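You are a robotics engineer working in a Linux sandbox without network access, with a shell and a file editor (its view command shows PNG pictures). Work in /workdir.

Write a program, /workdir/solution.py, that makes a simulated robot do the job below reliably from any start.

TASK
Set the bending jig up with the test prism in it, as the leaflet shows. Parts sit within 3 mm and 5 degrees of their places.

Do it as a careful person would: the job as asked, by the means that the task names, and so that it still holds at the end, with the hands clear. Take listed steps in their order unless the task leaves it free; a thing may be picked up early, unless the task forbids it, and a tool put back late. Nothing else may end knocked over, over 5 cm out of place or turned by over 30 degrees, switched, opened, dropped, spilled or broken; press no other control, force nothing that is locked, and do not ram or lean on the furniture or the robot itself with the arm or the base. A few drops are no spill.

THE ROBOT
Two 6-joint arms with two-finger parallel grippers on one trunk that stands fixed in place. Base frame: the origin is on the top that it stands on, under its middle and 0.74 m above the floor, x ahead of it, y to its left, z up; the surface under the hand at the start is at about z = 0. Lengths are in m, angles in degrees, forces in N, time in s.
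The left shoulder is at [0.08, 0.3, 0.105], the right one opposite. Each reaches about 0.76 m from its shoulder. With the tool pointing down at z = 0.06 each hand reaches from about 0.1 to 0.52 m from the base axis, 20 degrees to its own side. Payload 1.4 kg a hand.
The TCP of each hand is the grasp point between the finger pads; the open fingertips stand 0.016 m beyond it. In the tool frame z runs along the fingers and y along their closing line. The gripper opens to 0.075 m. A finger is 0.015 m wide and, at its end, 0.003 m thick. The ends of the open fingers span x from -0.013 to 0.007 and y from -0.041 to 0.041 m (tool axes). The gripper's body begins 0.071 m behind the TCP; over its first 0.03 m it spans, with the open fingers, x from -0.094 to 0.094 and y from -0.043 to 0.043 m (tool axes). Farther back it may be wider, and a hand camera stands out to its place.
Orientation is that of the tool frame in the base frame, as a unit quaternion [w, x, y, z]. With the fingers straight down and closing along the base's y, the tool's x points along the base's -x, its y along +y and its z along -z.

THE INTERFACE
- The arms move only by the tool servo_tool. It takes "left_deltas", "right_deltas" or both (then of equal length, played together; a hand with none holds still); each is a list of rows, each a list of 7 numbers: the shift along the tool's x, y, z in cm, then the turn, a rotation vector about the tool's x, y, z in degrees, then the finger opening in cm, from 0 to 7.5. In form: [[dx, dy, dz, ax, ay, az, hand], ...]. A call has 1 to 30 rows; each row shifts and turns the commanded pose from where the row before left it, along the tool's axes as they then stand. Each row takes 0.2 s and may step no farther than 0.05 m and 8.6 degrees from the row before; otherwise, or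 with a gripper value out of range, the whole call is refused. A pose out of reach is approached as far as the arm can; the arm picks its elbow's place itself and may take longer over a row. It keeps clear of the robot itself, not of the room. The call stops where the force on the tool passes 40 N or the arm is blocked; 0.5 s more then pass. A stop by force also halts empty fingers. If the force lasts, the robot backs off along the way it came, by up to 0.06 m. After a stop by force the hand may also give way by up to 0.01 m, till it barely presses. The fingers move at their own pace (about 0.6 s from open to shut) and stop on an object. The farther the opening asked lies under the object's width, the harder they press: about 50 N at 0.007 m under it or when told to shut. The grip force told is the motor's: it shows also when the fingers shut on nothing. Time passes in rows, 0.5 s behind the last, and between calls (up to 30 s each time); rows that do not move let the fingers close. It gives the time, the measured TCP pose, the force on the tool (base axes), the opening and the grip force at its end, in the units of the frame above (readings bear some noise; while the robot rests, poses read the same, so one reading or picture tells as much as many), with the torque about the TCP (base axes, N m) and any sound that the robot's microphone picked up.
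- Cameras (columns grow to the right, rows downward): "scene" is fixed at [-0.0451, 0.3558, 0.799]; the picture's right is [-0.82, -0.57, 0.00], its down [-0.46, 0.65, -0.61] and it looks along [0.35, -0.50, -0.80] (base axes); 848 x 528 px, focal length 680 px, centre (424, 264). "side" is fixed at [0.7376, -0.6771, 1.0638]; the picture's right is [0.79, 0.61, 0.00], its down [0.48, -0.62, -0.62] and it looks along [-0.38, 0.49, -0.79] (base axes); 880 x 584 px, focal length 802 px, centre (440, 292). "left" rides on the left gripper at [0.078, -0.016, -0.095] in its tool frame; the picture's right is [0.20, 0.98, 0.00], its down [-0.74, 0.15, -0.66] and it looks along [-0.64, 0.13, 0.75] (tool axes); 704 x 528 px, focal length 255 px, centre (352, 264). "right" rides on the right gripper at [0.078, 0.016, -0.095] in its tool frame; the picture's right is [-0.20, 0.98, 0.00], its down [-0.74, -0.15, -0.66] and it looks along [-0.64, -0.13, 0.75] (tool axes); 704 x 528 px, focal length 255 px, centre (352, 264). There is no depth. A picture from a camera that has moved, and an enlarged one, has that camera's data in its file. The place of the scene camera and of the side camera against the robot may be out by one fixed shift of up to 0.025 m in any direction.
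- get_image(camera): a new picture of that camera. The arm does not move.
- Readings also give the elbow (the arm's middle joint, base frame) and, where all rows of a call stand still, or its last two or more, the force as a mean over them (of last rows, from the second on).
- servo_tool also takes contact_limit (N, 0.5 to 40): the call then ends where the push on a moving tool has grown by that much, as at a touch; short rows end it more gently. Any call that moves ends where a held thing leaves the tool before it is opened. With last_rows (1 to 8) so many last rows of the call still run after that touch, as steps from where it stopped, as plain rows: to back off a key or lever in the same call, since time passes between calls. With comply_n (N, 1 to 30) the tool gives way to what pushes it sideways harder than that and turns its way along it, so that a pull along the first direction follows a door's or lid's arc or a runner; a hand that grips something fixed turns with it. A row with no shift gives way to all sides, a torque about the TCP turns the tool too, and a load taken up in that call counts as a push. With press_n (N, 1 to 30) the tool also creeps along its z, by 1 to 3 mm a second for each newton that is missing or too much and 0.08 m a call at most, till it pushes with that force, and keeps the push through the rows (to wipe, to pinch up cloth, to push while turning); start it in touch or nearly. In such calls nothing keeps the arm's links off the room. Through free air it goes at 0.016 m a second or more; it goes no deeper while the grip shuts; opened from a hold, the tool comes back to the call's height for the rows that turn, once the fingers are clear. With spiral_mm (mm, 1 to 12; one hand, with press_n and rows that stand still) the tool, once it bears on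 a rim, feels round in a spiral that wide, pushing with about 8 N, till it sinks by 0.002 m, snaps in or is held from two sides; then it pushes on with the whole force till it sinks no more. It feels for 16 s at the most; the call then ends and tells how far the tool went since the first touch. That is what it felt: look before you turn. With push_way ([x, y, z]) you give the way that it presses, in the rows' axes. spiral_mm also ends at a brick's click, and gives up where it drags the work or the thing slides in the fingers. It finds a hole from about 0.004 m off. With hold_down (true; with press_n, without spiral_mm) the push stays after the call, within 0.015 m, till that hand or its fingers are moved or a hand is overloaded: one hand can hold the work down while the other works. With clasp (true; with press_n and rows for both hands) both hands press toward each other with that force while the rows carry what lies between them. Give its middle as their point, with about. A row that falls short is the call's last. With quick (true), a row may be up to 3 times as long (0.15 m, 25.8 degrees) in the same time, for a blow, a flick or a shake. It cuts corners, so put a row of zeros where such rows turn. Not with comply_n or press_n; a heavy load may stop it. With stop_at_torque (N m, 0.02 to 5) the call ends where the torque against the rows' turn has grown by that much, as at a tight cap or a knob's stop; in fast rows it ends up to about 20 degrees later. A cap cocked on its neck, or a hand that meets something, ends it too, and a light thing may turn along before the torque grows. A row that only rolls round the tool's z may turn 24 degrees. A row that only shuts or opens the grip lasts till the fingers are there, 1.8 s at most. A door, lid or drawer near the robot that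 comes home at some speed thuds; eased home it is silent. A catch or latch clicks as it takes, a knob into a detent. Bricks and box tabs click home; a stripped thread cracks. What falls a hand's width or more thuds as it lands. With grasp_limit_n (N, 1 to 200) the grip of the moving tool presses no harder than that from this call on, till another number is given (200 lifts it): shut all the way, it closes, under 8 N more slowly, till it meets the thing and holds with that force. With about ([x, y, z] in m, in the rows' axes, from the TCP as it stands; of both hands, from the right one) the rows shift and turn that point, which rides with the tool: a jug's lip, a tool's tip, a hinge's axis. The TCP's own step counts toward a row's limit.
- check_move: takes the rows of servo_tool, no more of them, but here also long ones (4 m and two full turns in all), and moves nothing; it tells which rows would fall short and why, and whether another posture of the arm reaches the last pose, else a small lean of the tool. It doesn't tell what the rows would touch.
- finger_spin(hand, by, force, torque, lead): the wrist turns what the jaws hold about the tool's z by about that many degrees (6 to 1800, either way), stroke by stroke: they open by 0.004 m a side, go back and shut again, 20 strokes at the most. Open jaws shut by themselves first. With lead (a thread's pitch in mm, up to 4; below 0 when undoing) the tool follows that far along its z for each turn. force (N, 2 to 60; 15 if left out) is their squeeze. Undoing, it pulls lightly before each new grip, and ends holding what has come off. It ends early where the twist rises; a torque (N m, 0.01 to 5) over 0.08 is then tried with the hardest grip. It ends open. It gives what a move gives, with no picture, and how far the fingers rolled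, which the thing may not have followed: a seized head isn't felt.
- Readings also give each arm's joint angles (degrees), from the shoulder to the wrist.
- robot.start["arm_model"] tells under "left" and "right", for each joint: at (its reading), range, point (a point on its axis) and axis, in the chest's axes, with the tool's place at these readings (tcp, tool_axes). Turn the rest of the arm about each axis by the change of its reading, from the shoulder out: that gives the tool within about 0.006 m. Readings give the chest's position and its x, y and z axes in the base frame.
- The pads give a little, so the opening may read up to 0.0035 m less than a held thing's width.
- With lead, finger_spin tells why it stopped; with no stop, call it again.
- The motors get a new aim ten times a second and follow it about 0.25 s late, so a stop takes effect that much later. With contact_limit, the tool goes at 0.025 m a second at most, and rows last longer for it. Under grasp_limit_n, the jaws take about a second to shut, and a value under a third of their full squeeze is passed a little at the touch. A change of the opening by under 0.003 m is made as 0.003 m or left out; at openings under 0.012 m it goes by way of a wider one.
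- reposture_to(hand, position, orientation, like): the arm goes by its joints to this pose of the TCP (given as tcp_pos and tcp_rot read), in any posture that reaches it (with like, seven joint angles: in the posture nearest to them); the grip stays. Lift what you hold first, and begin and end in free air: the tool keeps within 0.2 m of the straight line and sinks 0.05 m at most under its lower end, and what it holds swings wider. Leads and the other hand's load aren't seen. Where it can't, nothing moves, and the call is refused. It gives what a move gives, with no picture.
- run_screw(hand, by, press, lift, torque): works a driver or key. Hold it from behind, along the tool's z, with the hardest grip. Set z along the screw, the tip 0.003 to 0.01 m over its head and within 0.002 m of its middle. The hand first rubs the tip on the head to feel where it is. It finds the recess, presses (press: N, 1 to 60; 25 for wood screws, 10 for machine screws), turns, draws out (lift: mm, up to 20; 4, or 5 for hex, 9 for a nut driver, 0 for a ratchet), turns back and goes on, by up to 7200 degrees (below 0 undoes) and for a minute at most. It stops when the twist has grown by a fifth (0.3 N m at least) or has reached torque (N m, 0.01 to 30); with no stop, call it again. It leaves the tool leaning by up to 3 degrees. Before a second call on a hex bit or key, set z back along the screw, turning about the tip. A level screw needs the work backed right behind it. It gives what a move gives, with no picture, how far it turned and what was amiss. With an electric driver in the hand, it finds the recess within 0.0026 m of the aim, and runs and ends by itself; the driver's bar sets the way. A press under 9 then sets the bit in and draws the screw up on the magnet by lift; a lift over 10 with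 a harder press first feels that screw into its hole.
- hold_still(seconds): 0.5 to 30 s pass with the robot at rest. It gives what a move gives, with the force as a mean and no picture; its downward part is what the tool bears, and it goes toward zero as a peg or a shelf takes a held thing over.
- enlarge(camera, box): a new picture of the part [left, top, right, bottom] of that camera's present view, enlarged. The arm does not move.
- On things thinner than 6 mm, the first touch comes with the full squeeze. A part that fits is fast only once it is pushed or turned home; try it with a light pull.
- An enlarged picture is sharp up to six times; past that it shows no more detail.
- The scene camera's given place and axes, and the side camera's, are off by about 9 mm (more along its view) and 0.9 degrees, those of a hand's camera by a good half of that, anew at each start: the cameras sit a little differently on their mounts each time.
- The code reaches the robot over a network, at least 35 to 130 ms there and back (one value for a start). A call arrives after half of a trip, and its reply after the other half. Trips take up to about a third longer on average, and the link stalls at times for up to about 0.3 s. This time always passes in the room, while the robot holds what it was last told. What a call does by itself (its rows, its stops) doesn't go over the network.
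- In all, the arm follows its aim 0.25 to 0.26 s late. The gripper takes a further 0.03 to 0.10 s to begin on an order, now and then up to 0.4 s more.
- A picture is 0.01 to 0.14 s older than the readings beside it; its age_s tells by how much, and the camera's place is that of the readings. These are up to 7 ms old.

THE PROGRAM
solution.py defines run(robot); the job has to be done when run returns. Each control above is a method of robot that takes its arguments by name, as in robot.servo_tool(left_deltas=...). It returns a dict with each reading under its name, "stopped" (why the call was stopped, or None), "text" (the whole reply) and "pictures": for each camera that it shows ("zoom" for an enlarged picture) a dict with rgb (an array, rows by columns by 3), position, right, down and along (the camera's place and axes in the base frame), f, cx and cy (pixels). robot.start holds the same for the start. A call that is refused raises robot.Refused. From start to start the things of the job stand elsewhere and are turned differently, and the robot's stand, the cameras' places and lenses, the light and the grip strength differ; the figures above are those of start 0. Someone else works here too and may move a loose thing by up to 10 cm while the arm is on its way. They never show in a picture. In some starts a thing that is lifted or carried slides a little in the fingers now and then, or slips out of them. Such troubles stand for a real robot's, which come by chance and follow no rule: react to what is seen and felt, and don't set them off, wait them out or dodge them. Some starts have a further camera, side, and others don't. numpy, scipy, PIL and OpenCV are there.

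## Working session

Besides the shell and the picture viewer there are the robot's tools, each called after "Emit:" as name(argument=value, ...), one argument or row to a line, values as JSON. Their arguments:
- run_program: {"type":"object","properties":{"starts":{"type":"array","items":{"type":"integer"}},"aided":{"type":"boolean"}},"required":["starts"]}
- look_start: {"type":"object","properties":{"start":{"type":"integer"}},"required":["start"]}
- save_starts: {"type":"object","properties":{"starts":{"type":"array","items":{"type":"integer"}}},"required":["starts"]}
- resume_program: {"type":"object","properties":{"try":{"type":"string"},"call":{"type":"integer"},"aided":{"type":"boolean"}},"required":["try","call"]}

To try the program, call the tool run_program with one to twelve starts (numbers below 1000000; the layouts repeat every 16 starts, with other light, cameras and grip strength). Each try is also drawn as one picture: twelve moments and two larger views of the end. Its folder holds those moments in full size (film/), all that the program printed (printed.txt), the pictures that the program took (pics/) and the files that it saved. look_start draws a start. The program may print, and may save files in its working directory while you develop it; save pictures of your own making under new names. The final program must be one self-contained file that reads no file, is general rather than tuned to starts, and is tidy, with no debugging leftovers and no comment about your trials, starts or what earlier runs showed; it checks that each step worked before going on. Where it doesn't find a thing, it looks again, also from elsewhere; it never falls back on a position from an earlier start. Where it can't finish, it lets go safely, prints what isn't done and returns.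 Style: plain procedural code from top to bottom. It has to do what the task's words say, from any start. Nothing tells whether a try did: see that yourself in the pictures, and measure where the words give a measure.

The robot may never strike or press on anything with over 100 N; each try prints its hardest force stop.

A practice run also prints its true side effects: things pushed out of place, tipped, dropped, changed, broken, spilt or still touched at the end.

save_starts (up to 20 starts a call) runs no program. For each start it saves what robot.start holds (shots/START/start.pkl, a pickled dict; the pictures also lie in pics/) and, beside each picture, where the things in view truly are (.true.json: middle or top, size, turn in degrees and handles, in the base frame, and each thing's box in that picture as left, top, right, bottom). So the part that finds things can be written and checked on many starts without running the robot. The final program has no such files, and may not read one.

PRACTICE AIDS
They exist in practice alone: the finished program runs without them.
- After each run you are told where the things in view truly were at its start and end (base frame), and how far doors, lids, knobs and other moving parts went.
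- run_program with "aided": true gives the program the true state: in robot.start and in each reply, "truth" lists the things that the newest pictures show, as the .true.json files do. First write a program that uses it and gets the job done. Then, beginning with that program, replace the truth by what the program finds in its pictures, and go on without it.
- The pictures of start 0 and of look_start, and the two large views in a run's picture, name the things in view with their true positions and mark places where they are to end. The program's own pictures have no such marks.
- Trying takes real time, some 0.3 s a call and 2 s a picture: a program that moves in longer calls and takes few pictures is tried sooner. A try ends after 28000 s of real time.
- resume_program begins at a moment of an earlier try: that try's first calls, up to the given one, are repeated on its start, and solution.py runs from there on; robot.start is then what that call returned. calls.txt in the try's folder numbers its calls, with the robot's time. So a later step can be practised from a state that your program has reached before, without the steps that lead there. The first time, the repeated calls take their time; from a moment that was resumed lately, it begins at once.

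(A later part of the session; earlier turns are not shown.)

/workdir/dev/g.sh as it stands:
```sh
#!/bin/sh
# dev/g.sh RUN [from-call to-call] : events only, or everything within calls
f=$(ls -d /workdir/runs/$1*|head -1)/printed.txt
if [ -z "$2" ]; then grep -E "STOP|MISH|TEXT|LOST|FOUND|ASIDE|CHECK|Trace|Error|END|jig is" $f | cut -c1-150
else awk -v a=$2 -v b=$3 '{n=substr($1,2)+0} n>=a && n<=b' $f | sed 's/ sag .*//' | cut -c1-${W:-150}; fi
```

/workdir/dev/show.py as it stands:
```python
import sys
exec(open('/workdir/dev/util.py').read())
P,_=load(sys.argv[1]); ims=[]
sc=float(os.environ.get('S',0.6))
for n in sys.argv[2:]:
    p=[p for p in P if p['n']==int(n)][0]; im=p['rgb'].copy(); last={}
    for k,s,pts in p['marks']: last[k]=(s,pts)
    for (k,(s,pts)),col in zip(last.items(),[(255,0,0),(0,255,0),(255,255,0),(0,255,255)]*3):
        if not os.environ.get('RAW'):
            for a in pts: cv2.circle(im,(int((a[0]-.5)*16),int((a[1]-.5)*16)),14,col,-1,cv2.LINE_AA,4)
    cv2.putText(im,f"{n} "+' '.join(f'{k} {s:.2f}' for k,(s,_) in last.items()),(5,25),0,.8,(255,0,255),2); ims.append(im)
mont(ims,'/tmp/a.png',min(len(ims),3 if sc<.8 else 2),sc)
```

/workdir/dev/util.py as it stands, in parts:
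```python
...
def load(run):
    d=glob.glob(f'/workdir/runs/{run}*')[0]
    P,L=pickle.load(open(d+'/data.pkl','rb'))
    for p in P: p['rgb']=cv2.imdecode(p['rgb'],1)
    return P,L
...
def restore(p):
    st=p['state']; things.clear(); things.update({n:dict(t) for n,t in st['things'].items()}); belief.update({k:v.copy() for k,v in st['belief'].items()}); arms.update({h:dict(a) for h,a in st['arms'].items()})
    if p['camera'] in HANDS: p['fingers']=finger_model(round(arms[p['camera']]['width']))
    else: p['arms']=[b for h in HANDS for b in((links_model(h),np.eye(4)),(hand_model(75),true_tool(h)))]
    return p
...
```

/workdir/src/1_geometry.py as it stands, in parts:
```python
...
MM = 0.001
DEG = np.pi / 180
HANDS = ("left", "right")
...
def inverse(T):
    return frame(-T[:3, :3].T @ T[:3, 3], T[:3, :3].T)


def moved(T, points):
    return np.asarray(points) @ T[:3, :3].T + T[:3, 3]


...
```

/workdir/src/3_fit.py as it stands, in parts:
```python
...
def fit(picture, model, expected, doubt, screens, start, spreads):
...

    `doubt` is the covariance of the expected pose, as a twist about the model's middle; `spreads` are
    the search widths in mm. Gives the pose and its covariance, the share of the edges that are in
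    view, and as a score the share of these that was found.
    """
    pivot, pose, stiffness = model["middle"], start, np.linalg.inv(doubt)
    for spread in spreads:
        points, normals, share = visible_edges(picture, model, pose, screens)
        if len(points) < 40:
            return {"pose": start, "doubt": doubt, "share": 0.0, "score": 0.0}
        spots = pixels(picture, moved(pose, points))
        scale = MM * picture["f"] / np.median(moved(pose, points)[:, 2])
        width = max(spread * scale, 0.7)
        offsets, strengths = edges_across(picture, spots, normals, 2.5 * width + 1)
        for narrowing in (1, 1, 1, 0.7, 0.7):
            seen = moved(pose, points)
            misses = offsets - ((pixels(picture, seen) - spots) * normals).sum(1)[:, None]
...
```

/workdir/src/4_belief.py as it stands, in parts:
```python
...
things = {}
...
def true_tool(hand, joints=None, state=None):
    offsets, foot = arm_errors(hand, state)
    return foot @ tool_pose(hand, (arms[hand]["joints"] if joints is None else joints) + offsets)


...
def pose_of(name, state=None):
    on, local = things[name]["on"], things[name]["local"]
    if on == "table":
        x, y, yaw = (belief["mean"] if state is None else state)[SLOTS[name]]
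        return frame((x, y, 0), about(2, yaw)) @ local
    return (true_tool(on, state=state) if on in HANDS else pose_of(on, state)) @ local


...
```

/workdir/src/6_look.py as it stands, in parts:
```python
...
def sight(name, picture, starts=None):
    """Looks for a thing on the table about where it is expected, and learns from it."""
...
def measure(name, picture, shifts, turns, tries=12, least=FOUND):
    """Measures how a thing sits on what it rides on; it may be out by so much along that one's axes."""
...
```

Emit:
run_program(
  starts=[21,22,25,26],
)

```text
start 21: the program ran to its end; ended at 593 s after 261 calls; force stops 0; side effects: none; picture: runs/011_start21/film.png
truly, at the start (base frame, m): bending jig base middle [0.245, -0.071, 0.026], turned 178.0 degrees; support roller middle [0.29, -0.402, 0.021], turned -76.0 degrees; guide column middle [0.237, -0.333, 0.063], turned -76.0 degrees; support roller middle [0.304, -0.456, 0.021], turned -76.0 degrees; guide column middle [0.305, -0.316, 0.063], turned -77.0 degrees; test prism middle [0.151, 0.121, 0.02], turned 117.0 degrees; crosshead middle [0.358, 0.154, 0.019], turned -115.0 degrees; pressure pad middle [0.435, 0.252, 0.011], turned 75.0 degrees; jig parts board middle [0.286, -0.383, 0.016], turned -76.0 degrees; leaflet middle [0.582, -0.169, 0.133], turned -78.0 degrees
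truly, at the end (base frame, m): bending jig base middle [0.245, -0.071, 0.026], turned 178.0 degrees; guide column middle [0.243, -0.129, 0.073], turned -22.0 degrees; support roller middle [0.195, -0.069, 0.035], turned -2.0 degrees; guide column middle [0.247, -0.013, 0.073], turned -13.0 degrees; test prism middle [0.246, -0.071, 0.06], turned -2.0 degrees; crosshead middle [0.245, -0.071, 0.099], turned 178.0 degrees; pressure pad middle [0.245, -0.071, 0.122], turned 12.0 degrees; jig parts board middle [0.286, -0.383, 0.016], turned -76.0 degrees
  2.] w=57.8 sag [-0.  -0.5  0.6 -0.5 -0.   0. ]
[243 558s]   fit #97 left f569 fingers s=0.80 sh=1.00 chi=1 [-0.9 -1.3 -0.7] [0.1 0.  2. ]
[244 561s]   swing l z=49 err [-0.6  1.2 -1.8] 0.2 F [-3. -1. -0.] w=57.8 sag [-0.1 -0.5  0.3 -0.3 -0.1 -0.2]
[245 562s]   shift l z=26 err [1.2 1.  1.8] 0.2 F [-0. -1.  2.] w=57.8 sag [-0.1 -0.5  0.3 -0.3 -0.1 -0.2]
[246 562s]   fit #98 left f533 fingers s=0.77 sh=1.00 chi=0 [-0.1  0.6 -0. ] [ 0.1 -0.1  3.9]
[247 563s]   shift l z=21 err [0.8 1.  1.9] 0.2 F [-1. -1.  3.] w=57.8 sag [-0.1 -0.5  0.3 -0.3 -0.1 -0.2]
[248 565s]   fingers left 0 32.800000000000004 59.8
[249 567s]   shift l z=53 err [-0.7  1.2 -4.9] 0.6 F [ 1. -1. -4.] w=32.8 sag [-0.1 -0.5  0.3 -0.3 -0.1 -0.2]
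[249 567s] PLAN pad ('left', 0.25, [-64, 22, 75, 61, 0, 5], [5.0, 0.0, 23.0])
[250 573s]   swing l z=166 err [-0.1  3.5  1.9] 0.3 F [-2.  2. -0.] w=32.8 sag [-0.4 -0.6 -0.1 -0.4 -0.1 -0.4]
[251 573s]   fit #99 left f423 fingers s=0.79 sh=0.42 chi=1 [ 0.7  0.2 -0.1] [0.2 0.  0.1]
[251 573s]   fit #99 left f423 pad s=0.74 sh=0.81 chi=0 [-0.3 -0.1  0.6] [ 0.   0.1 -0. ]
[251 573s]   SEAT pad [-1.   3.7 34.5] [ 0.3 -0.   0.1]
[252 576s]   swing l z=147 err [-0.1  0.5  0.7] 0.2 F [-1.  2. -1.] w=32.8 sag [-0.5 -0.4 -0.2 -0.3 -0.1 -0.4]
[253 576s]   fit #100 left f426 fingers s=0.79 sh=0.39 chi=0 [-0.4  0.1 -0.3] [0.1 0.1 0. ]
[253 576s]   fit #100 left f426 pad s=0.77 sh=0.84 chi=0 [ 0.1  0.1 -0. ] [0.2 0.  0. ]
[253 576s]   SEAT pad [ 0.4  0.4 15. ] [-0.1 -0.2 -0. ]
[254 578s]   shift l z=131 err [-0.8  0.3  4.1] 0.3 F [ 2. -5.  3.] w=32.8 sag [-0.5 -0.4 -0.2 -0.3 -0.1 -0.4]
[255 579s]   shift l z=127 err [-1.   0.1  7.4] 0.6 F [ 0. -4.  7.] w=32.8 sag [-0.5 -0.4 -0.2 -0.3 -0.1 -0.4]
[256 579s]   fit #101 left f435 fingers s=0.75 sh=0.36 chi=1 [-0.7 -0.7  0.3] [-0.  -0.  -0.1]
[256 579s]   fit #101 left f435 pad s=0.84 sh=0.74 chi=0 [ 0.3  0.1 -0.2] [ 0.  -0.3  0. ]
[256 579s]   SEAT pad [0.4 0.1 0.8] [-0.8 -0.2 -0. ]
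[257 580s]   fingers left 46 45.699999999999996 0.0
[258 582s]   shift l z=155 err [ 0.6 -3.1  3.8] 1.5 F [-3.  6. -4.] w=45.7 sag [-0.5 -0.4 -0.2 -0.3 -0.1 -0.4]
[259 582s]   fit #102 left f355 fingers s=0.77 sh=0.37 chi=1 [-0.7  0.1 -0. ] [ 0.2  0.  -0. ]
[259 582s]   fit #102 left f355 pad s=0.80 sh=1.00 chi=1 [0.4 0.4 0.5] [-0. -1.  0.]
[259 582s] CHECK pad [ 0.5 -0.4  0.5] 1.0
[261 593s]   swing l z=235 err [ 1.7 -2.7 -0.5] 0.9 F [ 1. -0.  2.] w=45.7 sag [ 0.6 -0.3 -0.2  0.   0.4  0.5]
The jig is set up.
[261 593s] END real 458 cpu 75

start 22: the program ran to its end; ended at 546 s after 234 calls; force stops 0; side effects: none; picture: runs/011_start22/film.png
truly, at the start (base frame, m): bending jig base middle [0.406, -0.002, 0.026], turned 21.0 degrees; support roller middle [0.36, -0.279, 0.021], turned -80.0 degrees; guide column middle [0.311, -0.207, 0.063], turned -80.0 degrees; support roller middle [0.37, -0.333, 0.021], turned -80.0 degrees; guide column middle [0.38, -0.194, 0.063], turned -80.0 degrees; test prism middle [0.37, 0.363, 0.02], turned 4.0 degrees; crosshead middle [0.182, 0.049, 0.019], turned -30.0 degrees; pressure pad middle [0.49, 0.21, 0.011], turned -90.0 degrees; jig parts board middle [0.356, -0.26, 0.016], turned -80.0 degrees; leaflet middle [0.676, 0.064, 0.133], turned -92.0 degrees
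truly, at the end (base frame, m): bending jig base middle [0.406, -0.002, 0.026], turned 21.0 degrees; guide column middle [0.427, -0.056, 0.073], turned -69.0 degrees; support roller middle [0.359, -0.019, 0.035], turned 22.0 degrees; guide column middle [0.386, 0.052, 0.073], turned -49.0 degrees; test prism middle [0.407, -0.003, 0.06], turned -159.0 degrees; crosshead middle [0.407, -0.002, 0.099], turned 21.0 degrees; pressure pad middle [0.408, -0.002, 0.122], turned -127.0 degrees; jig parts board middle [0.356, -0.26, 0.016], turned -80.0 degrees
.] w=57.6 sag [-0.   0.1  0.5 -0.1  0.1 -0.1]
[216 514s]   swing l z=49 err [ 0.1  1.1 -0. ] 0.1 F [-1. -1.  2.] w=57.6 sag [-0.1  0.1  0.5 -0.2  0.1 -0.1]
[217 515s]   shift l z=24 err [-1.1  1.3  0.7] 0.3 F [ 1. -1.  2.] w=57.6 sag [-0.1  0.1  0.5 -0.2  0.1 -0.1]
[218 515s]   fit #79 left f509 fingers s=0.82 sh=1.00 chi=2 [-0.   1.5  0.4] [ 0.  -0.1  0. ]
[219 516s]   shift l z=24 err [-1.2  1.3  0.5] 0.4 F [ 0. -1.  3.] w=57.6 sag [-0.1  0.1  0.5 -0.2  0.1 -0.1]
[220 518s]   fingers left 0 32.300000000000004 55.1
[221 520s]   shift l z=56 err [-3.4  0.7 -9.2] 1.5 F [-1. -1. -4.] w=32.3 sag [-0.1  0.1  0.5 -0.2  0.1 -0.1]
[221 520s] PLAN pad ('left', 0.25, [-41, 32, 60, 65, 2, 5], [3.0, 0.0, 25.0])
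[222 525s]   swing l z=167 err [-0.8  3.   1.5] 0.4 F [ 1. -2.  1.] w=32.3 sag [-0.3 -0.2 -0.4 -0.2  0.  -0.2]
[223 525s]   fit #80 left f429 fingers s=0.73 sh=0.38 chi=1 [0.9 0.7 0.5] [0.1 0.  0.2]
[223 525s]   fit #80 left f429 pad s=0.85 sh=0.78 chi=1 [0.2 0.  3. ] [ 0.2 -0.3 -0. ]
[223 525s]   SEAT pad [ 0.   2.5 36.1] [-0.1 -0.4  0.3]
[224 528s]   swing l z=146 err [ 0.8 -0.4 -0.1] 0.1 F [-2.  1. -1.] w=32.3 sag [-0.3 -0.4 -0.1 -0.3  0.1 -0.2]
[225 530s]   swing l z=146 err [0.4 0.3 1.3] 0.3 F [-2. -0.  0.] w=32.3 sag [-0.3 -0.4  0.  -0.4  0.2 -0.3]
[226 530s]   fit #81 left f423 fingers s=0.74 sh=0.37 chi=0 [-0.2 -0.  -0.6] [0.1 0.1 0. ]
[226 530s]   fit #81 left f423 pad s=0.83 sh=0.78 chi=0 [-0.2 -0.   0.1] [ 0.2 -0.  -0. ]
[226 530s]   SEAT pad [ 0.8  0.5 16.1] [-0.  -0.5 -0. ]
[227 532s]   shift l z=129 err [ 0.7 -0.7  4.5] 0.3 F [ 5. -7.  5.] w=32.3 sag [-0.3 -0.4  0.  -0.4  0.2 -0.3]
[228 533s]   shift l z=125 err [ 0.5 -0.7  8.4] 1.0 F [ 5. -5.  5.] w=32.3 sag [-0.3 -0.4  0.  -0.4  0.2 -0.3]
[229 533s]   fit #82 left f423 fingers s=0.71 sh=0.33 chi=1 [-0.3  0.1  0.5] [-0.1  0.   0.1]
[229 533s]   fit #82 left f423 pad s=0.88 sh=0.71 chi=0 [ 0.2 -0.  -0.1] [-0.1 -0.2 -0. ]
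[229 533s]   SEAT pad [ 1.2 -0.9  0.8] [-0.9 -0.7 -0.2]
[230 534s]   fingers left 46 46.4 0.0
[231 536s]   shift l z=152 err [ 2.2 -2.2  4.2] 1.3 F [-5.  4. -5.] w=46.4 sag [-0.3 -0.4  0.  -0.4  0.2 -0.3]
[232 536s]   fit #83 left f354 fingers s=0.72 sh=0.34 chi=0 [-0.4 -0.  -0.3] [0.1 0.  0. ]
[232 536s]   fit #83 left f354 pad s=0.87 sh=1.00 chi=2 [1.4 0.9 0.5] [-0.3 -0.7  0. ]
[232 536s] CHECK pad [ 1.3 -1.2  0.5] 0.8
[234 546s]   swing l z=232 err [ 0.8 -2.1 -2.4] 0.6 F [ 1. -1.  2.] w=46.4 sag [ 0.  -0.2 -0.2  0.   0.1 -0. ]
The jig is set up.
[234 546s] END real 428 cpu 81

start 25: the program ran to its end; ended at 486 s after 232 calls; force stops 0; side effects: none; picture: runs/011_start25/film.png
truly, at the start (base frame, m): bending jig base middle [0.325, -0.077, 0.026], turned -19.0 degrees; support roller middle [0.451, -0.417, 0.021], turned -83.0 degrees; guide column middle [0.407, -0.342, 0.063], turned -83.0 degrees; support roller middle [0.458, -0.471, 0.021], turned -83.0 degrees; guide column middle [0.476, -0.333, 0.063], turned -83.0 degrees; test prism middle [0.196, 0.155, 0.02], turned -7.0 degrees; crosshead middle [0.5, 0.16, 0.019], turned 27.0 degrees; pressure pad middle [0.314, 0.227, 0.011], turned 129.0 degrees; jig parts board middle [0.449, -0.397, 0.016], turned -83.0 degrees
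truly, at the end (base frame, m): bending jig base middle [0.325, -0.077, 0.026], turned -19.0 degrees; support roller middle [0.373, -0.093, 0.035], turned -18.0 degrees; guide column middle [0.307, -0.132, 0.073], turned -38.0 degrees; support roller middle [0.277, -0.061, 0.035], turned -19.0 degrees; guide column middle [0.344, -0.023, 0.073], turned -39.0 degrees; test prism middle [0.325, -0.078, 0.06], turned -18.0 degrees; crosshead middle [0.326, -0.078, 0.099], turned -19.0 degrees; pressure pad middle [0.326, -0.078, 0.122], turned 85.0 degrees; jig parts board middle [0.449, -0.397, 0.016], turned -83.0 degrees
2.8 sag [-0.2 -0.2 -0.2 -0.8  0.1 -0.1]
[218 459s]   fit #65 left f425 fingers s=0.71 sh=0.25 chi=1 [ 0.5  0.6 -0.1] [-0.1 -0.1 -0. ]
[218 459s]   fit #65 left f425 pad s=0.90 sh=0.71 chi=0 [ 0.1  0.  -0. ] [ 0.  -0.1  0. ]
[218 459s]   SEAT pad [-5.5  4.3  7.4] [ 2.1  2.9 -0. ]
[218 459s] MISHAP the pad does not go home
Trying again, as the pad does not go home.
[219 462s]   shift l z=152 err [ 0.1 -1.3 -2. ] 0.3 F [-5.  7. -5.] w=32.8 sag [-0.2 -0.2 -0.2 -0.8  0.1 -0.1]
[219 462s] PLAN pad ('left', 0.55, [-51, 25, 74, 55, 5, 2], [6.0, 0.0, 22.0])
[220 464s]   swing l z=165 err [-0.7 -0.2  1. ] 0.2 F [-0. -1.  1.] w=32.8 sag [-0.2 -0.1 -0.1 -0.8  0.   0. ]
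[221 464s]   fit #66 left f425 fingers s=0.75 sh=0.24 chi=1 [-0.2  0.5  0.7] [-0.   0.   0.1]
[221 464s]   fit #66 left f425 pad s=0.87 sh=0.81 chi=0 [-0.1 -0.  -0. ] [-0.1  0.4 -0. ]
[221 464s]   SEAT pad [ 0.8  0.1 32.3] [-0.1 -0.4 -0. ]
[222 467s]   swing l z=148 err [-0.5  0.1 -1.1] 0.2 F [ 0. -0.  1.] w=32.8 sag [-0.2 -0.1 -0.3 -0.7 -0.1  0. ]
[223 467s]   fit #67 left f425 fingers s=0.72 sh=0.27 chi=1 [-0.3 -0.6 -0.2] [-0.1 -0.2  0.2]
[223 467s]   fit #67 left f425 pad s=0.86 sh=0.83 chi=0 [-0.4 -0.1  0.1] [-0.   0.1 -0. ]
[223 467s]   SEAT pad [ 1.2  0.5 13.3] [ 0.1 -0.2 -0.2]
[224 469s]   swing l z=147 err [ 0.5 -0.3 -0.4] 0.2 F [ 0. -1.  1.] w=32.8 sag [-0.2 -0.1 -0.4 -0.6  0.1  0. ]
[225 469s]   fit #68 left f425 fingers s=0.74 sh=0.26 chi=2 [0.4 0.5 0.3] [-0.1 -0.1  0. ]
[225 469s]   fit #68 left f425 pad s=0.87 sh=0.83 chi=0 [-0.1 -0.   0.1] [ 0.1 -0.  -0. ]
[225 469s]   SEAT pad [-0.9 -0.4 13.5] [-0.2  0.3  0. ]
[226 472s]   shift l z=132 err [ 0.6 -1.1  2. ] 0.2 F [ 4. -7.  4.] w=32.8 sag [-0.2 -0.1 -0.4 -0.6  0.1  0. ]
[227 472s]   fit #69 left f425 fingers s=0.71 sh=0.28 chi=2 [0.4 0.7 0.2] [-0.1 -0.1  0. ]
[227 472s]   fit #69 left f425 pad s=0.89 sh=0.72 chi=0 [ 0.5  0.1 -0.2] [ 0.  -0.4  0. ]
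[227 472s]   SEAT pad [-2.   0.   0.6] [ 0.1  0.5 -0. ]
[228 473s]   fingers left 46 45.699999999999996 0.1
[229 475s]   shift l z=157 err [ 3.3 -4.7  3.5] 1.4 F [-4.  6. -3.] w=45.7 sag [-0.2 -0.1 -0.4 -0.6  0.1  0. ]
[230 475s]   fit #70 left f374 fingers s=0.74 sh=0.19 chi=1 [ 0.2 -0.1  0.4] [-0.1  0.1  0. ]
[230 475s]   fit #70 left f374 pad s=0.84 sh=0.92 chi=1 [1.4 0.9 0.4] [-0.5 -0.5  0. ]
[230 475s] CHECK pad [-1.7  0.3  0.4] 0.7
[232 486s]   swing l z=245 err [-0.2 -1.5 -3.5] 1.1 F [ 0. -1.  2.] w=45.7 sag [-0.3 -0.5 -0.1 -0.2 -0.3 -0. ]
The jig is set up.
[232 486s] END real 373 cpu 37

start 26: the program ran to its end; ended at 384 s after 198 calls; force stops 0; side effects: none; picture: runs/011_start26/film.png
truly, at the start (base frame, m): bending jig base middle [0.398, -0.096, 0.026], turned 4.0 degrees; support roller middle [0.465, -0.376, 0.021], turned -65.0 degrees; guide column middle [0.401, -0.317, 0.063], turned -68.0 degrees; support roller middle [0.488, -0.426, 0.021], turned -65.0 degrees; guide column middle [0.463, -0.289, 0.063], turned -65.0 degrees; test prism middle [0.234, 0.153, 0.02], turned -141.0 degrees; crosshead middle [0.432, 0.108, 0.019], turned -88.0 degrees; pressure pad middle [0.569, 0.319, 0.011], turned 170.0 degrees; jig parts board middle [0.457, -0.358, 0.016], turned -65.0 degrees; leaflet middle [0.73, -0.08, 0.133], turned -90.0 degrees
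truly, at the end (base frame, m): bending jig base middle [0.398, -0.096, 0.026], turned 4.0 degrees; support roller middle [0.448, -0.092, 0.035], turned 4.0 degrees; guide column middle [0.404, -0.155, 0.073], turned -39.0 degrees; support roller middle [0.348, -0.101, 0.035], turned 4.0 degrees; guide column middle [0.396, -0.039, 0.073], turned -27.0 degrees; test prism middle [0.398, -0.096, 0.06], turned -176.0 degrees; crosshead middle [0.401, -0.097, 0.099], turned 4.0 degrees; pressure pad middle [0.401, -0.097, 0.122], turned 100.0 degrees; jig parts board middle [0.457, -0.358, 0.016], turned -65.0 degrees
9 chi=4 [-1.6 -0.8 -0.4] [-0.   0.3 -0. ]
[182 355s] MISHAP the base was not seen where it had been
Trying again, as the base was not seen where it had been.
[183 358s]   shift l z=152 err [ 0.2 -0.7 -0.9] 0.3 F [-1.  1. -1.] w=32.1 sag [-0.1 -0.4 -0.2 -0.9  0.3 -0. ]
[183 358s] PLAN pad ('left', 0.98, [-47, 32, 67, 44, 10, 18], [8.0, -0.0, 20.0])
[184 361s]   swing l z=163 err [-1.1 -0.7  1. ] 0.4 F [ 0. -0.  1.] w=32.1 sag [-0.  -0.1 -0.7 -0.5  0.4 -0. ]
[185 361s]   fit #68 left f425 fingers s=0.73 sh=0.09 chi=1 [ 0.1 -1.1  0.4] [-0.1 -0.  -0. ]
[185 361s]   fit #68 left f425 pad s=0.92 sh=0.82 chi=0 [-0.5 -0.   0. ] [ 0.   0.2 -0. ]
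[185 361s]   SEAT pad [-1.5  0.1 32.6] [ 0.  -0.1 -0.2]
[186 363s]   swing l z=145 err [-0.2 -0.5 -0.2] 0.0 F [-3.  2. -1.] w=32.1 sag [ 0.  -0.2 -0.6 -0.5  0.4  0. ]
[187 363s]   fit #69 left f425 fingers s=0.70 sh=0.07 chi=1 [-0.1 -0.2 -0.6] [ 0.  -0.  -0.1]
[187 363s]   fit #69 left f425 pad s=0.93 sh=0.82 chi=0 [-0.1 -0.   0. ] [-0.  0. -0.]
[187 363s]   SEAT pad [-0.3 -0.5 14.5] [-0. -0.  0.]
[188 365s]   shift l z=130 err [ 1.6 -0.2  7.3] 0.7 F [ 3. -4.  4.] w=32.1 sag [ 0.  -0.2 -0.6 -0.5  0.4  0. ]
[189 365s]   fit #70 left f425 fingers s=0.71 sh=0.06 chi=3 [-1.3 -1.2  0.1] [-0.   0.1 -0.1]
[189 365s]   fit #70 left f425 pad s=0.95 sh=0.70 chi=0 [ 0.5  0.1 -0.1] [ 0.  -0.1  0. ]
[189 365s]   SEAT pad [ 3.1 -0.   5.8] [-0.6 -0.6  0.2]
[190 367s]   shift l z=122 err [ 1.   0.6 11. ] 1.1 F [ 2. -2.  4.] w=32.1 sag [ 0.  -0.2 -0.6 -0.5  0.4  0. ]
[191 368s]   shift l z=118 err [ 1.4  0.5 14. ] 1.2 F [ 4. -4.  7.] w=32.1 sag [ 0.  -0.2 -0.6 -0.5  0.4  0. ]
[192 369s]   shift l z=115 err [ 1.6  0.3 16.8] 1.4 F [ 4. -4.  7.] w=32.1 sag [ 0.  -0.2 -0.6 -0.5  0.4  0. ]
[193 369s]   fit #71 left f425 fingers s=0.74 sh=0.08 chi=0 [ 0.3  0.1 -0.1] [0.  0.  0.1]
[193 369s]   fit #71 left f425 pad s=0.95 sh=0.69 chi=0 [ 0.1  0.  -0. ] [ 0. -0. -0.]
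[193 369s]   SEAT pad [ 3.  -0.1  1.4] [-1.2 -0.9  0.1]
[194 370s]   fingers left 46 46.1 0.1
[195 372s]   shift l z=144 err [ 3.7 -2.4  5.6] 1.4 F [-10.  10.  -5.] w=46.1 sag [ 0.  -0.2 -0.6 -0.5  0.4  0. ]
[196 372s]   fit #72 left f324 fingers s=0.67 sh=0.08 chi=0 [-0.4 -0.5 -0.2] [-0.   0.1  0. ]
[196 372s]   fit #72 left f324 pad s=0.91 sh=0.89 chi=4 [1.3 2.3 1.1] [-1.   0.4 -0. ]
[196 372s] CHECK pad [ 2.4 -0.4  1.1] 1.1
[198 384s]   swing l z=236 err [ 0.5 -1.  -0.2] 0.2 F [ 2. -1.  3.] w=46.1 sag [ 0.1 -0.1 -0.2 -0.   0.2 -0. ]
The jig is set up.
[198 384s] END real 321 cpu 35
```

```bash
cd /workdir && for s in 21 22 25 26; do echo "== $s"; dev/g.sh 011_start$s | cut -c1-100; done; ls runs/011_start26
```

```text
== 21
[57 121s] CHECK roller 1 [-0.5  0.6  0.3] 0.3
[78 158s] CHECK roller 2 [-0.2  0.1  0.2] 0.8
[114 265s] FOUND prism table [151. 122.  20.] z [0. 0. 1.]
[141 327s] CHECK prism [ 0.6  0.5 -0.7] 0.2
[159 361s] CHECK column 1 [-0.   0.2 -0.2] 0.3
[177 394s] CHECK column 2 [-0.7 -0.3  0.2] 0.4
[204 449s] CHECK crosshead [-0.6  0.5  0.1] 0.4
[241 550s] FOUND pad table [433. 254.   0.] z [0. 0. 1.]
[259 582s] CHECK pad [ 0.5 -0.4  0.5] 1.0
The jig is set up.
[261 593s] END real 458 cpu 75
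== 22
[36 97s] FOUND base table [410.  -9.   0.] z [0. 0. 1.]
[53 155s] MISHAP the roller 1 lies elsewhere than thought
[85 209s] CHECK roller 1 [ 0.8 -0.8 -0.3] 1.5
[104 246s] CHECK roller 2 [-0.  -1.  -0.1] 1.3
[108 265s] MISHAP the prism lies elsewhere than thought
[133 312s] CHECK prism [ 0.6 -1.  -0.9] 0.5
[154 360s] CHECK column 1 [ 0.5  0.1 -0.1] 0.6
[171 388s] CHECK column 2 [-0.3  0.1  0. ] 0.1
[182 418s] FOUND crosshead table [175.  49.   0.] z [0. 0. 1.]
[202 474s] CHECK crosshead [ 0.7 -0.1 -0. ] 0.3
[211 489s] FOUND pad table [485. 211.   0.] z [0. 0. 1.]
[232 536s] CHECK pad [ 1.3 -1.2  0.5] 0.8
The jig is set up.
[234 546s] END real 428 cpu 81
== 25
[15 44s] FOUND base table [343. -72.   0.] z [0. 0. 1.]
[51 126s] CHECK roller 1 [ 0.5  1.  -0.3] 1.1
[90 196s] CHECK roller 2 [0.6 0.3 0. ] 0.2
[113 245s] CHECK prism [-0.4  0.3 -0.9] 0.4
[136 297s] CHECK column 1 [-0.4 -0.5 -0.1] 0.4
[154 331s] CHECK column 2 [-0.1 -0.3  0. ] 0.1
[187 400s] CHECK crosshead [-0.9 -0.8 -0.3] 0.3
[218 459s] MISHAP the pad does not go home
[230 475s] CHECK pad [-1.7  0.3  0.4] 0.7
The jig is set up.
[232 486s] END real 373 cpu 37
== 26
[37 101s] MISHAP the roller 1 can't be made out in the fingers
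[46 113s] MISHAP the roller 1 can't be made out in the fingers
[59 133s] CHECK roller 1 [-0.1  0.1  0.2] 0.3
[80 171s] CHECK roller 2 [-0.7 -0.3 -0.1] 0.5
[99 204s] CHECK prism [-0.7  0.4 -0.8] 0.2
[117 236s] CHECK column 1 [ 0.2  0.1 -0.1] 0.4
[134 265s] CHECK column 2 [ 0.2 -0.2  0.1] 0.4
[155 304s] CHECK crosshead [ 0.1 -0.2 -0.3] 0.3
[172 344s] MISHAP the base was not seen where it had been
[182 355s] MISHAP the base was not seen where it had been
[196 372s] CHECK pad [ 2.4 -0.4  1.1] 1.1
The jig is set up.
[198 384s] END real 321 cpu 35
calls.txt
data.pkl
film
film.png
pics
printed.txt
solution.py
```

```bash
cd /workdir && W=130 dev/g.sh 011_start25 205 218 | grep -v "  fit"; echo; W=130 dev/g.sh 011_start26 170 183| grep -v "  cand"; W=130 dev/g.sh 011_start26 36 47
```

```text
[205 439s]   SEAT pad [ 1.5  1.1 13. ] [-0.1 -0.  -0.1]
[206 441s]   swing l z=147 err [-1.9 -0.4  0.2] 0.2 F [ 0. -1.  2.] w=32.8
[207 444s]   swing l z=147 err [-1.  -1.4  0.3] 0.1 F [-0. -0.  2.] w=32.8
[208 446s]   swing l z=147 err [ 1.4 -0.6  0.3] 0.3 F [-1.  1.  1.] w=32.8
[209 448s]   swing l z=147 err [ 0.3  0.8 -1. ] 0.3 F [ 3. -4.  3.] w=32.8
[210 450s]   swing l z=147 err [ 0.7  0.4 -1.7] 0.2 F [-5.  4. -3.] w=32.8
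[211 450s]   SEAT pad [-1.3 -1.5 12. ] [-0.2 -0.1  0.1]
[212 453s]   swing l z=147 err [1.2 0.4 1.4] 0.1 F [-1.  0.  1.] w=32.8
[213 455s]   swing l z=147 err [ 0.1 -0.1  0.4] 0.3 F [ 1. -2.  2.] w=32.8
[214 455s]   SEAT pad [ 0.5  1.  14.6] [ 0.2  0.3 -0. ]
[215 457s]   shift l z=131 err [ 1.8 -3.2  9.2] 1.6 F [ 2. -4.  5.] w=32.8
[216 457s]   SEAT pad [-3.2  3.6  7.5] [ 1.3  1.6 -0.1]
[217 459s]   shift l z=122 err [ 2.7 -4.5 18.7] 3.1 F [ 3. -4.  8.] w=32.8
[218 459s]   SEAT pad [-5.5  4.3  7.4] [ 2.1  2.9 -0. ]
[218 459s] MISHAP the pad does not go home

[170 344s]   shift l z=129 err [ 2.3 -2.6  9.3] 1.4 F [ 3. -5.  4.] w=32.1
[171 344s]   fit #61 left f425 fingers s=0.71 sh=0.05 chi=2 [-1.1 -1.1 -0.4] [-0.   0.  -0.1]
[172 344s]   fit #62 left f255 fingers s=0.69 sh=0.08 chi=2 [-1.1 -1.1 -0.4] [-0.   0.  -0.1]
[172 344s] MISHAP the base was not seen where it had been
[173 346s]   shift l z=150 err [ 0.  -0.4 -1.9] 0.2 F [-6.  5. -4.] w=32.1
[173 346s] PLAN pad ('left', 0.98, [-49, 31, 70, 41, 2, 9], [9.0, -0.0, 19.0])
[174 349s]   swing l z=163 err [ 0.2  0.8 -2.2] 0.2 F [-3.  2. -1.] w=32.1
[175 349s]   fit #63 left f425 fingers s=0.77 sh=0.06 chi=1 [1.6 0.6 0.3] [-0.  -0.1  0.2]
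[175 349s]   fit #63 left f425 pad s=0.93 sh=0.82 chi=0 [ 0.1  0.  -0. ] [ 0. -0. -0.]
[175 349s]   SEAT pad [-1.1 -0.  29.5] [-0.1  0.2 -0.2]
[176 351s]   swing l z=145 err [ 0.3 -0.4  0.5] 0.1 F [-6.  6. -3.] w=32.1
[177 351s]   fit #64 left f425 fingers s=0.76 sh=0.06 chi=0 [-0.  -0.2 -0.1] [-0.1  0.   0. ]
[177 351s]   fit #64 left f425 pad s=0.94 sh=0.82 chi=0 [-0.1 -0.   0. ] [ 0.  0. -0.]
[177 351s]   SEAT pad [ 0.2 -0.2 14.6] [0.1 0.1 0. ]
[178 353s]   shift l z=129 err [ 0.1 -0.1  7.5] 0.8 F [ 4. -4.  4.] w=32.1
[179 353s]   fit #65 left f425 fingers s=0.53 sh=0.07 chi=1 [-0.2 -1.1  0.4] [-0.1 -0.1 -0.1]
[179 353s]   fit #65 left f425 fingers s=0.53 sh=0.07 chi=1 [-0.2 -1.1  0.4] [-0.1 -0.1 -0.1]
[179 353s]   fit #65 left f425 pad s=0.95 sh=0.70 chi=0 [ 0.7  0.1 -0.1] [-0.  -0.1  0. ]
[179 353s]   SEAT pad [ 1.1 -0.   5.1] [-0.7 -0.5  0.1]
[180 355s]   shift l z=122 err [ 0.7 -1.  14.2] 1.7 F [ 3. -4.  5.] w=32.1
[181 355s]   fit #66 left f425 fingers s=0.58 sh=0.06 chi=0 [-0.1 -0.5  0.1] [-0.1 -0.  -0. ]
[181 355s]   fit #66 left f425 fingers s=0.58 sh=0.06 chi=0 [-0.1 -0.5  0.1] [-0.1 -0.  -0. ]
[182 355s]   fit #67 left f255 fingers s=0.67 sh=0.09 chi=4 [-1.6 -0.8 -0.4] [-0.   0.3 -0. ]
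[182 355s] MISHAP the base was not seen where it had been
[183 358s]   shift l z=152 err [ 0.2 -0.7 -0.9] 0.3 F [-1.  1. -1.] w=32.1
[183 358s] PLAN pad ('left', 0.98, [-47, 32, 67, 44, 10, 18], [8.0, -0.0, 20.0])
[36 101s]   fit #15 right f428 fingers s=0.82 sh=0.45 chi=0 [-0.1 -0.4  0.1] [ 0.  0. -0.]
[36 101s]   fit #15 right f428 roller s=0.00 sh=0.00 chi=0 [0. 0. 0.] [0. 0. 0.]
[37 101s]   fit #16 right f255 roller s=0.43 sh=0.61 chi=5 [-7.   0.1  3.9] [ 0.1 34.5  0.1]
[37 101s] MISHAP the roller 1 can't be made out in the fingers
[38 104s]   shift r z=75 err [ 1.3  0.8 -1.2] 0.3 F [-6. -4. -3.] w=8.5
[38 104s] PLAN roller 1 ('right', 0.24, [34, 42, 64, 71, 0, -60], [0.0, 0.0, 11.0])
[39 107s]   swing r z=78 err [ 0.3  0.2 -0.6] 0.2 F [-0. -0.  2.] w=8.5
[40 107s]   fit #17 right f495 fingers s=0.81 sh=0.51 chi=0 [ 0.3  0.1 -0.3] [ 0.  -0.  -0.2]
[40 107s]   fit #17 right f495 roller s=0.80 sh=0.63 chi=0 [-0.  0. -0.] [-0.1  0.1  0. ]
[40 107s]   SEAT roller 1 [ 0.   0.1 31.7] [-0.2  0.3  0.2]
[41 109s]   swing r z=69 err [-0.4 -0.1 -1.1] 0.1 F [ 2. -0.  2.] w=8.5
[42 109s]   fit #18 right f475 fingers s=0.82 sh=0.48 chi=1 [-0.5  0.1  0.2] [0.  0.  0.1]
[42 109s]   fit #18 right f475 roller s=0.78 sh=0.63 chi=0 [-0.2  0.  -0. ] [ 0.1 -0.1  0. ]
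[42 109s]   SEAT roller 1 [-0.  -0.3 21.9] [ 0.1 -0.1 -0.2]
[43 112s]   shift r z=49 err [-0.   0.3  3.1] 0.1 F [ 1. -1.  1.] w=8.5
[44 113s]   shift r z=42 err [-0.   0.6  4.8] 0.2 F [ 1. -0.  3.] w=8.5
[45 113s]   fit #19 right f429 fingers s=0.82 sh=0.44 chi=0 [0.3 0.  0.3] [ 0.1 -0.   0. ]
[45 113s]   fit #19 right f429 roller s=0.00 sh=0.00 chi=0 [0. 0. 0.] [0. 0. 0.]
[46 113s]   fit #20 right f255 roller s=0.54 sh=0.46 chi=1 [2.2 0.  3.3] [ 0.  12.3  0. ]
[46 113s] MISHAP the roller 1 can't be made out in the fingers
[47 116s]   shift r z=83 err [1.1 0.9 1.2] 0.3 F [-12.  -8.  -4.] w=8.5
[47 116s] PLAN roller 1 ('right', 0.29, [34, 42, 64, 70, -1, -60], [0.0, 0.0, 11.0])
```

```bash
cd /workdir && S=1 RAW=1 python3 dev/show.py 011_start26 64 65 69 72
```

```text
(no output)
```

View /tmp/a.png

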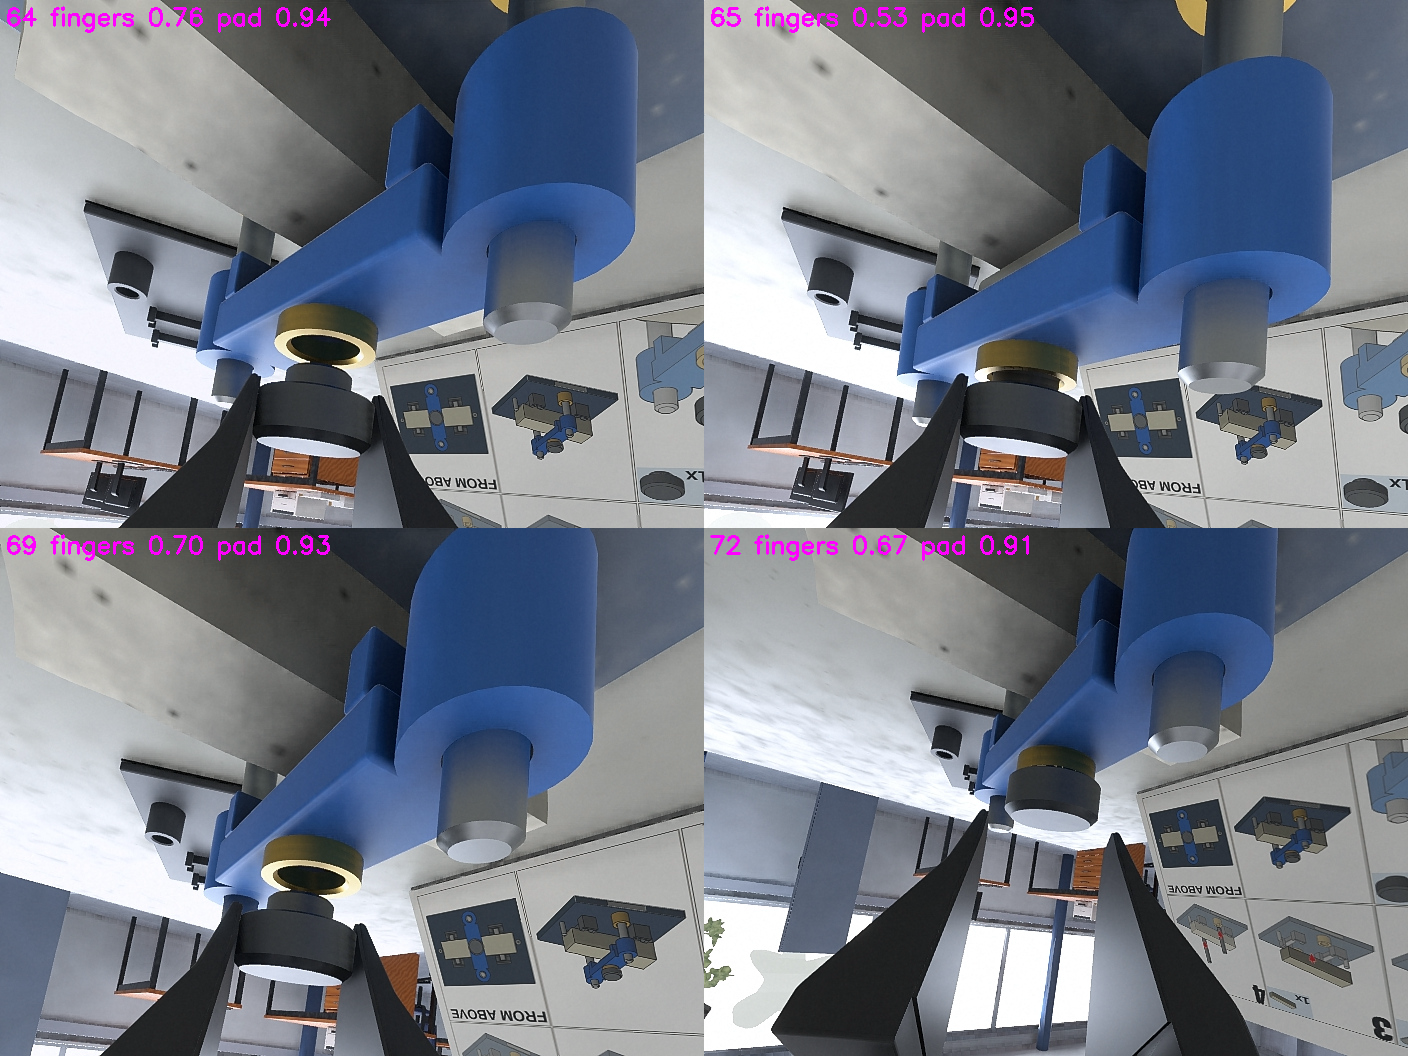

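```bash
cd /workdir && sed -i 's/if len(points) < 40:/if len(points) < 12:/' src/3_fit.py && cat > /tmp/t3.py <<'EOF'
exec(open('/workdir/dev/util.py').read())
import sys
for run in sys.argv[1:]:
  P,_=load(run); print(run)
  for p in P:
    st=p['state']['things']
    if p['camera'] not in HANDS or 'crosshead' not in st or st['crosshead']['on']!='base': continue
    restore(p)
    if np.linalg.norm(true_tool(p['camera'])[:2,3]-pose_of('base')[:2,3])>0.05: continue
    ok=sight('base',p)
    o=best_fit; R=[]
    def best_fit(*a,**k):
        r=o(*a,**k); R.append(r); return r
    measure('crosshead',p,(2,2,1),(2,2,2)); L=things['crosshead']['local']; s=R[-1]['score']
    out=f"{p['n']} c{p['state']['call']} {ok} xh {moved(L,[0,0,.039])/MM-[0,0,119]} tilt {L[:2,2]/DEG} s={s:.2f}"
    if 'pad' in things and things['pad']['on']!='table':
        measure('pad',p,(3,.4,3),(.6,5,.6)); Q=inverse(pose_of('base'))@pose_of('pad'); D=inverse(pose_of('crosshead'))@pose_of('pad')
        out+=f" pad {Q[:3,3]/MM-[0,0,110.8]} rel {L[:3,:3]@(D[:3,3]/MM-[0,0,30.8])} tool {(inverse(pose_of('base'))@true_tool(p['camera']))[:2,2]}"
    best_fit=o
    np.set_printoptions(precision=1); print(out)
EOF
python3 /tmp/t3.py 011_start26 011_start25 011_start22 011_start21;  W=130 dev/g.sh 011_start26 160 170| grep -v "  fit"
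```

```text
011_start26
56 c155 True xh [ 0.07 -0.22 -0.3 ] tilt [ 0.01 -0.03] s=0.83
59 c167 True xh [-0.   1.  -0.2] tilt [0.  0.1] s=0.84 pad [-0.1  2.7 36.5] rel [-0.1  1.7 36.7] tool [ 0.3 -0.6]
60 c169 True xh [-0.3  1.2 -0. ] tilt [ 0.1 -0. ] s=0.82 pad [ 0.1  0.9 14.6] rel [ 0.4 -0.2 14.7] tool [ 0.3 -0.5]
61 c171 False xh [ 1.  -0.5 -0.4] tilt [ 3.2 -0.1] s=0.81 pad [ 3.4 -2.6  7.5] rel [ 2.9 -2.1  7.8] tool [ 0.3 -0.6]
62 c172 True xh [2.1 0.4 0. ] tilt [ 3.2 -0.1] s=0.81 pad [ 4.8 -2.1  7.8] rel [ 3.1 -2.5  7.8] tool [ 0.3 -0.6]
63 c175 True xh [ 0.3  0.5 -0.1] tilt [0.  0.1] s=0.84 pad [-1.1 -0.  29.5] rel [-1.4 -0.5 29.6] tool [ 0.3 -0.6]
64 c177 True xh [0.2 0.8 0.2] tilt [ 0.2 -0. ] s=0.82 pad [ 0.3 -0.3 14.6] rel [ 0.1 -1.1 14.4] tool [ 0.3 -0.6]
65 c179 True xh [ 1.   0.1 -0.5] tilt [ 3.5 -0.1] s=0.81 pad [ 1.1 -0.   5.1] rel [ 0.6 -0.1  5.7] tool [ 0.3 -0.6]
66 c181 False xh [ 2.  -1.  -0.5] tilt [ 3.7 -0.2] s=0.80 pad [ 2.1 -1.3  4.9] rel [ 0.6 -0.3  5.3] tool [ 0.3 -0.6]
67 c182 True xh [ 3.4 -0.4 -0. ] tilt [ 3.5 -0.2] s=0.79 pad [ 3.5 -0.8  5.3] rel [ 0.6 -0.4  5.3] tool [ 0.3 -0.6]
68 c185 True xh [1.5 0.1 0.2] tilt [ 0.6 -0.1] s=0.86 pad [-1.5  0.1 32.6] rel [-2.9  0.  32.5] tool [ 0.2 -0.6]
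69 c187 True xh [1.5 0.1 0.1] tilt [ 0.6 -0.2] s=0.84 pad [-0.3 -0.5 14.5] rel [-1.7 -0.6 14.4] tool [ 0.2 -0.6]
70 c189 True xh [ 3.  -0.1  0.1] tilt [ 3.2 -0.3] s=0.83 pad [3.1 0.  5.8] rel [0.5 0.1 5.7] tool [ 0.2 -0.6]
71 c193 True xh [ 2.9 -0.3 -0.1] tilt [ 2.1 -0.2] s=0.83 pad [ 3.  -0.2  1.4] rel [0.4 0.1 1.5] tool [ 0.2 -0.6]
72 c196 True xh [ 1.9 -0.1  0. ] tilt [ 1.  -0.2] s=0.84 pad [ 2.2 -0.2  1.2] rel [ 0.5 -0.   1.1] tool [ 0.2 -0.6]
011_start25
56 c187 True xh [-0.8 -0.9 -0.2] tilt [ 0.2 -0.1] s=0.73
59 c197 True xh [-1.2 -0.4 -0.8] tilt [ 0.  -0.3] s=0.79 pad [ 0.8 -0.4 30.7] rel [ 2.  -0.  31.6] tool [-0.4  0.3]
60 c200 True xh [-1.1 -0.3 -0.9] tilt [ 0.1 -0.4] s=0.77 pad [-0.4 -1.4 15.3] rel [ 0.7 -1.2 16.2] tool [-0.4  0.3]
61 c205 True xh [-1.4 -0.6 -0.8] tilt [ 0.1 -0.4] s=0.77 pad [ 1.4  1.2 13. ] rel [ 2.8  1.8 13.8] tool [-0.4  0.3]
62 c211 True xh [-1.  -0.2 -0.7] tilt [ 0.  -0.4] s=0.76 pad [-1.3 -1.5 12. ] rel [-0.3 -1.3 12.7] tool [-0.4  0.3]
63 c214 True xh [-1.5 -0.7 -0.8] tilt [-0.  -0.4] s=0.77 pad [ 0.5  1.  14.6] rel [ 2.   1.6 15.4] tool [-0.4  0.3]
64 c216 True xh [-2.3 -0.2 -0.7] tilt [-1.6 -0.3] s=0.76 pad [-3.2  3.6  7.5] rel [-1.1  3.8  8.2] tool [-0.4  0.3]
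65 c218 True xh [-3.8  0.2 -0.8] tilt [-3.5 -0.1] s=0.75 pad [-5.5  4.3  7.4] rel [-2.3  4.1  8.1] tool [-0.4  0.4]
66 c221 True xh [-1.3 -0.2 -0.8] tilt [ 0.  -0.4] s=0.78 pad [ 0.8  0.1 32.3] rel [ 2.1  0.3 33.1] tool [-0.4  0.3]
67 c223 True xh [-1.4 -0.3 -0.7] tilt [ 0.  -0.5] s=0.76 pad [ 1.1  0.5 13.3] rel [ 2.6  0.7 14. ] tool [-0.4  0.3]
68 c225 True xh [-1.2 -0.1 -0.5] tilt [ 0.  -0.5] s=0.76 pad [-0.8 -0.4 13.5] rel [ 0.4 -0.3 14.1] tool [-0.4  0.3]
69 c227 True xh [-1.8 -0.1 -0.7] tilt [-0.4 -0.5] s=0.73 pad [-2.1  0.1  0.6] rel [-0.4  0.1  1.3] tool [-0.4  0.3]
70 c230 True xh [-1.2  0.  -0.7] tilt [ 0.1 -0.3] s=0.76 pad [-1.7  0.2  0.4] rel [-0.4  0.1  1.1] tool [-0.4  0.3]
011_start22
71 c202 True xh [ 0.6 -0.1 -0. ] tilt [-0.  -0.1] s=0.85
72 c203 True xh [ 0.6 -0.   0.1] tilt [-0.  -0.2] s=0.80
80 c223 True xh [ 0.7 -0.5 -0.1] tilt [ 0.1 -0. ] s=0.82 pad [ 0.   2.5 36.1] rel [-0.7  3.  36.2] tool [ 0.1 -0.3]
81 c226 True xh [ 0.7 -0.5 -0.3] tilt [-0.1  0.1] s=0.83 pad [ 0.8  0.5 16.1] rel [ 0.2  1.  16.4] tool [ 0.1 -0.3]
82 c229 True xh [ 0.4 -0.5 -0.2] tilt [-0.4  0.1] s=0.83 pad [ 1.2 -0.9  0.8] rel [ 0.8 -0.3  1. ] tool [ 0.1 -0.3]
83 c232 True xh [ 0.4 -0.5  0.1] tilt [-0.2  0. ] s=0.77 pad [ 0.9 -0.3  1.1] rel [0.5 0.1 1. ] tool [ 0.1 -0.3]
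011_start21
77 c204 True xh [-0.4  0.6  0.1] tilt [0.2 0.2] s=0.86
99 c251 True xh [-0.2  0.4  0. ] tilt [0.  0.2] s=0.83 pad [-1.   3.7 34.5] rel [-0.8  3.4 34.5] tool [ 0.1 -0.3]
100 c253 True xh [-0.2  0.4  0. ] tilt [-0.   0.2] s=0.83 pad [ 0.3  0.5 15. ] rel [ 0.6  0.1 15. ] tool [ 0.1 -0.3]
101 c256 True xh [-0.3  0.2 -0.1] tilt [-0.2  0.2] s=0.83 pad [0.3 0.1 0.9] rel [ 0.6 -0.   1. ] tool [ 0.1 -0.3]
102 c259 True xh [-0.3  0.3  0.1] tilt [-0.1  0.2] s=0.79 pad [ 0.4 -0.1  0.7] rel [ 0.8 -0.3  0.6] tool [ 0.1 -0.3]
[160 325s]   cand #57 left pad [(0.83, [555, 310, 0]), (0.83, [555, 310, 0])]
[161 328s]   swing l z=46 err [ 0.9 -0.2  1.6] 0.5 F [ 4. -1.  3.] w=58.0
[162 329s]   shift l z=21 err [0.1 0.9 0.7] 0.4 F [ 4. -1.  2.] w=58.0
[164 331s]   fingers left 0 32.099999999999994 57.6
[165 333s]   shift l z=52 err [ -5.5   1.3 -13.7] 2.2 F [ 0. -1. -5.] w=32.1
[165 333s] PLAN pad ('left', 1.0, [-49, 30, 71, 41, 2, 10], [9.0, 0.0, 20.0])
[166 340s]   swing l z=164 err [0.6 1.7 5. ] 0.8 F [-1. -1.  2.] w=32.1
[167 340s]   SEAT pad [-0.1  2.7 36.5] [ 0.  -1.   0.3]
[168 342s]   swing l z=145 err [-0.5 -0.2  0.4] 0.3 F [-0. -1. -0.] w=32.1
[169 342s]   SEAT pad [ 0.1  1.  14.6] [ 0.4 -0.2  0.1]
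[170 344s]   shift l z=129 err [ 2.3 -2.6  9.3] 1.4 F [ 3. -5.  4.] w=32.1
```

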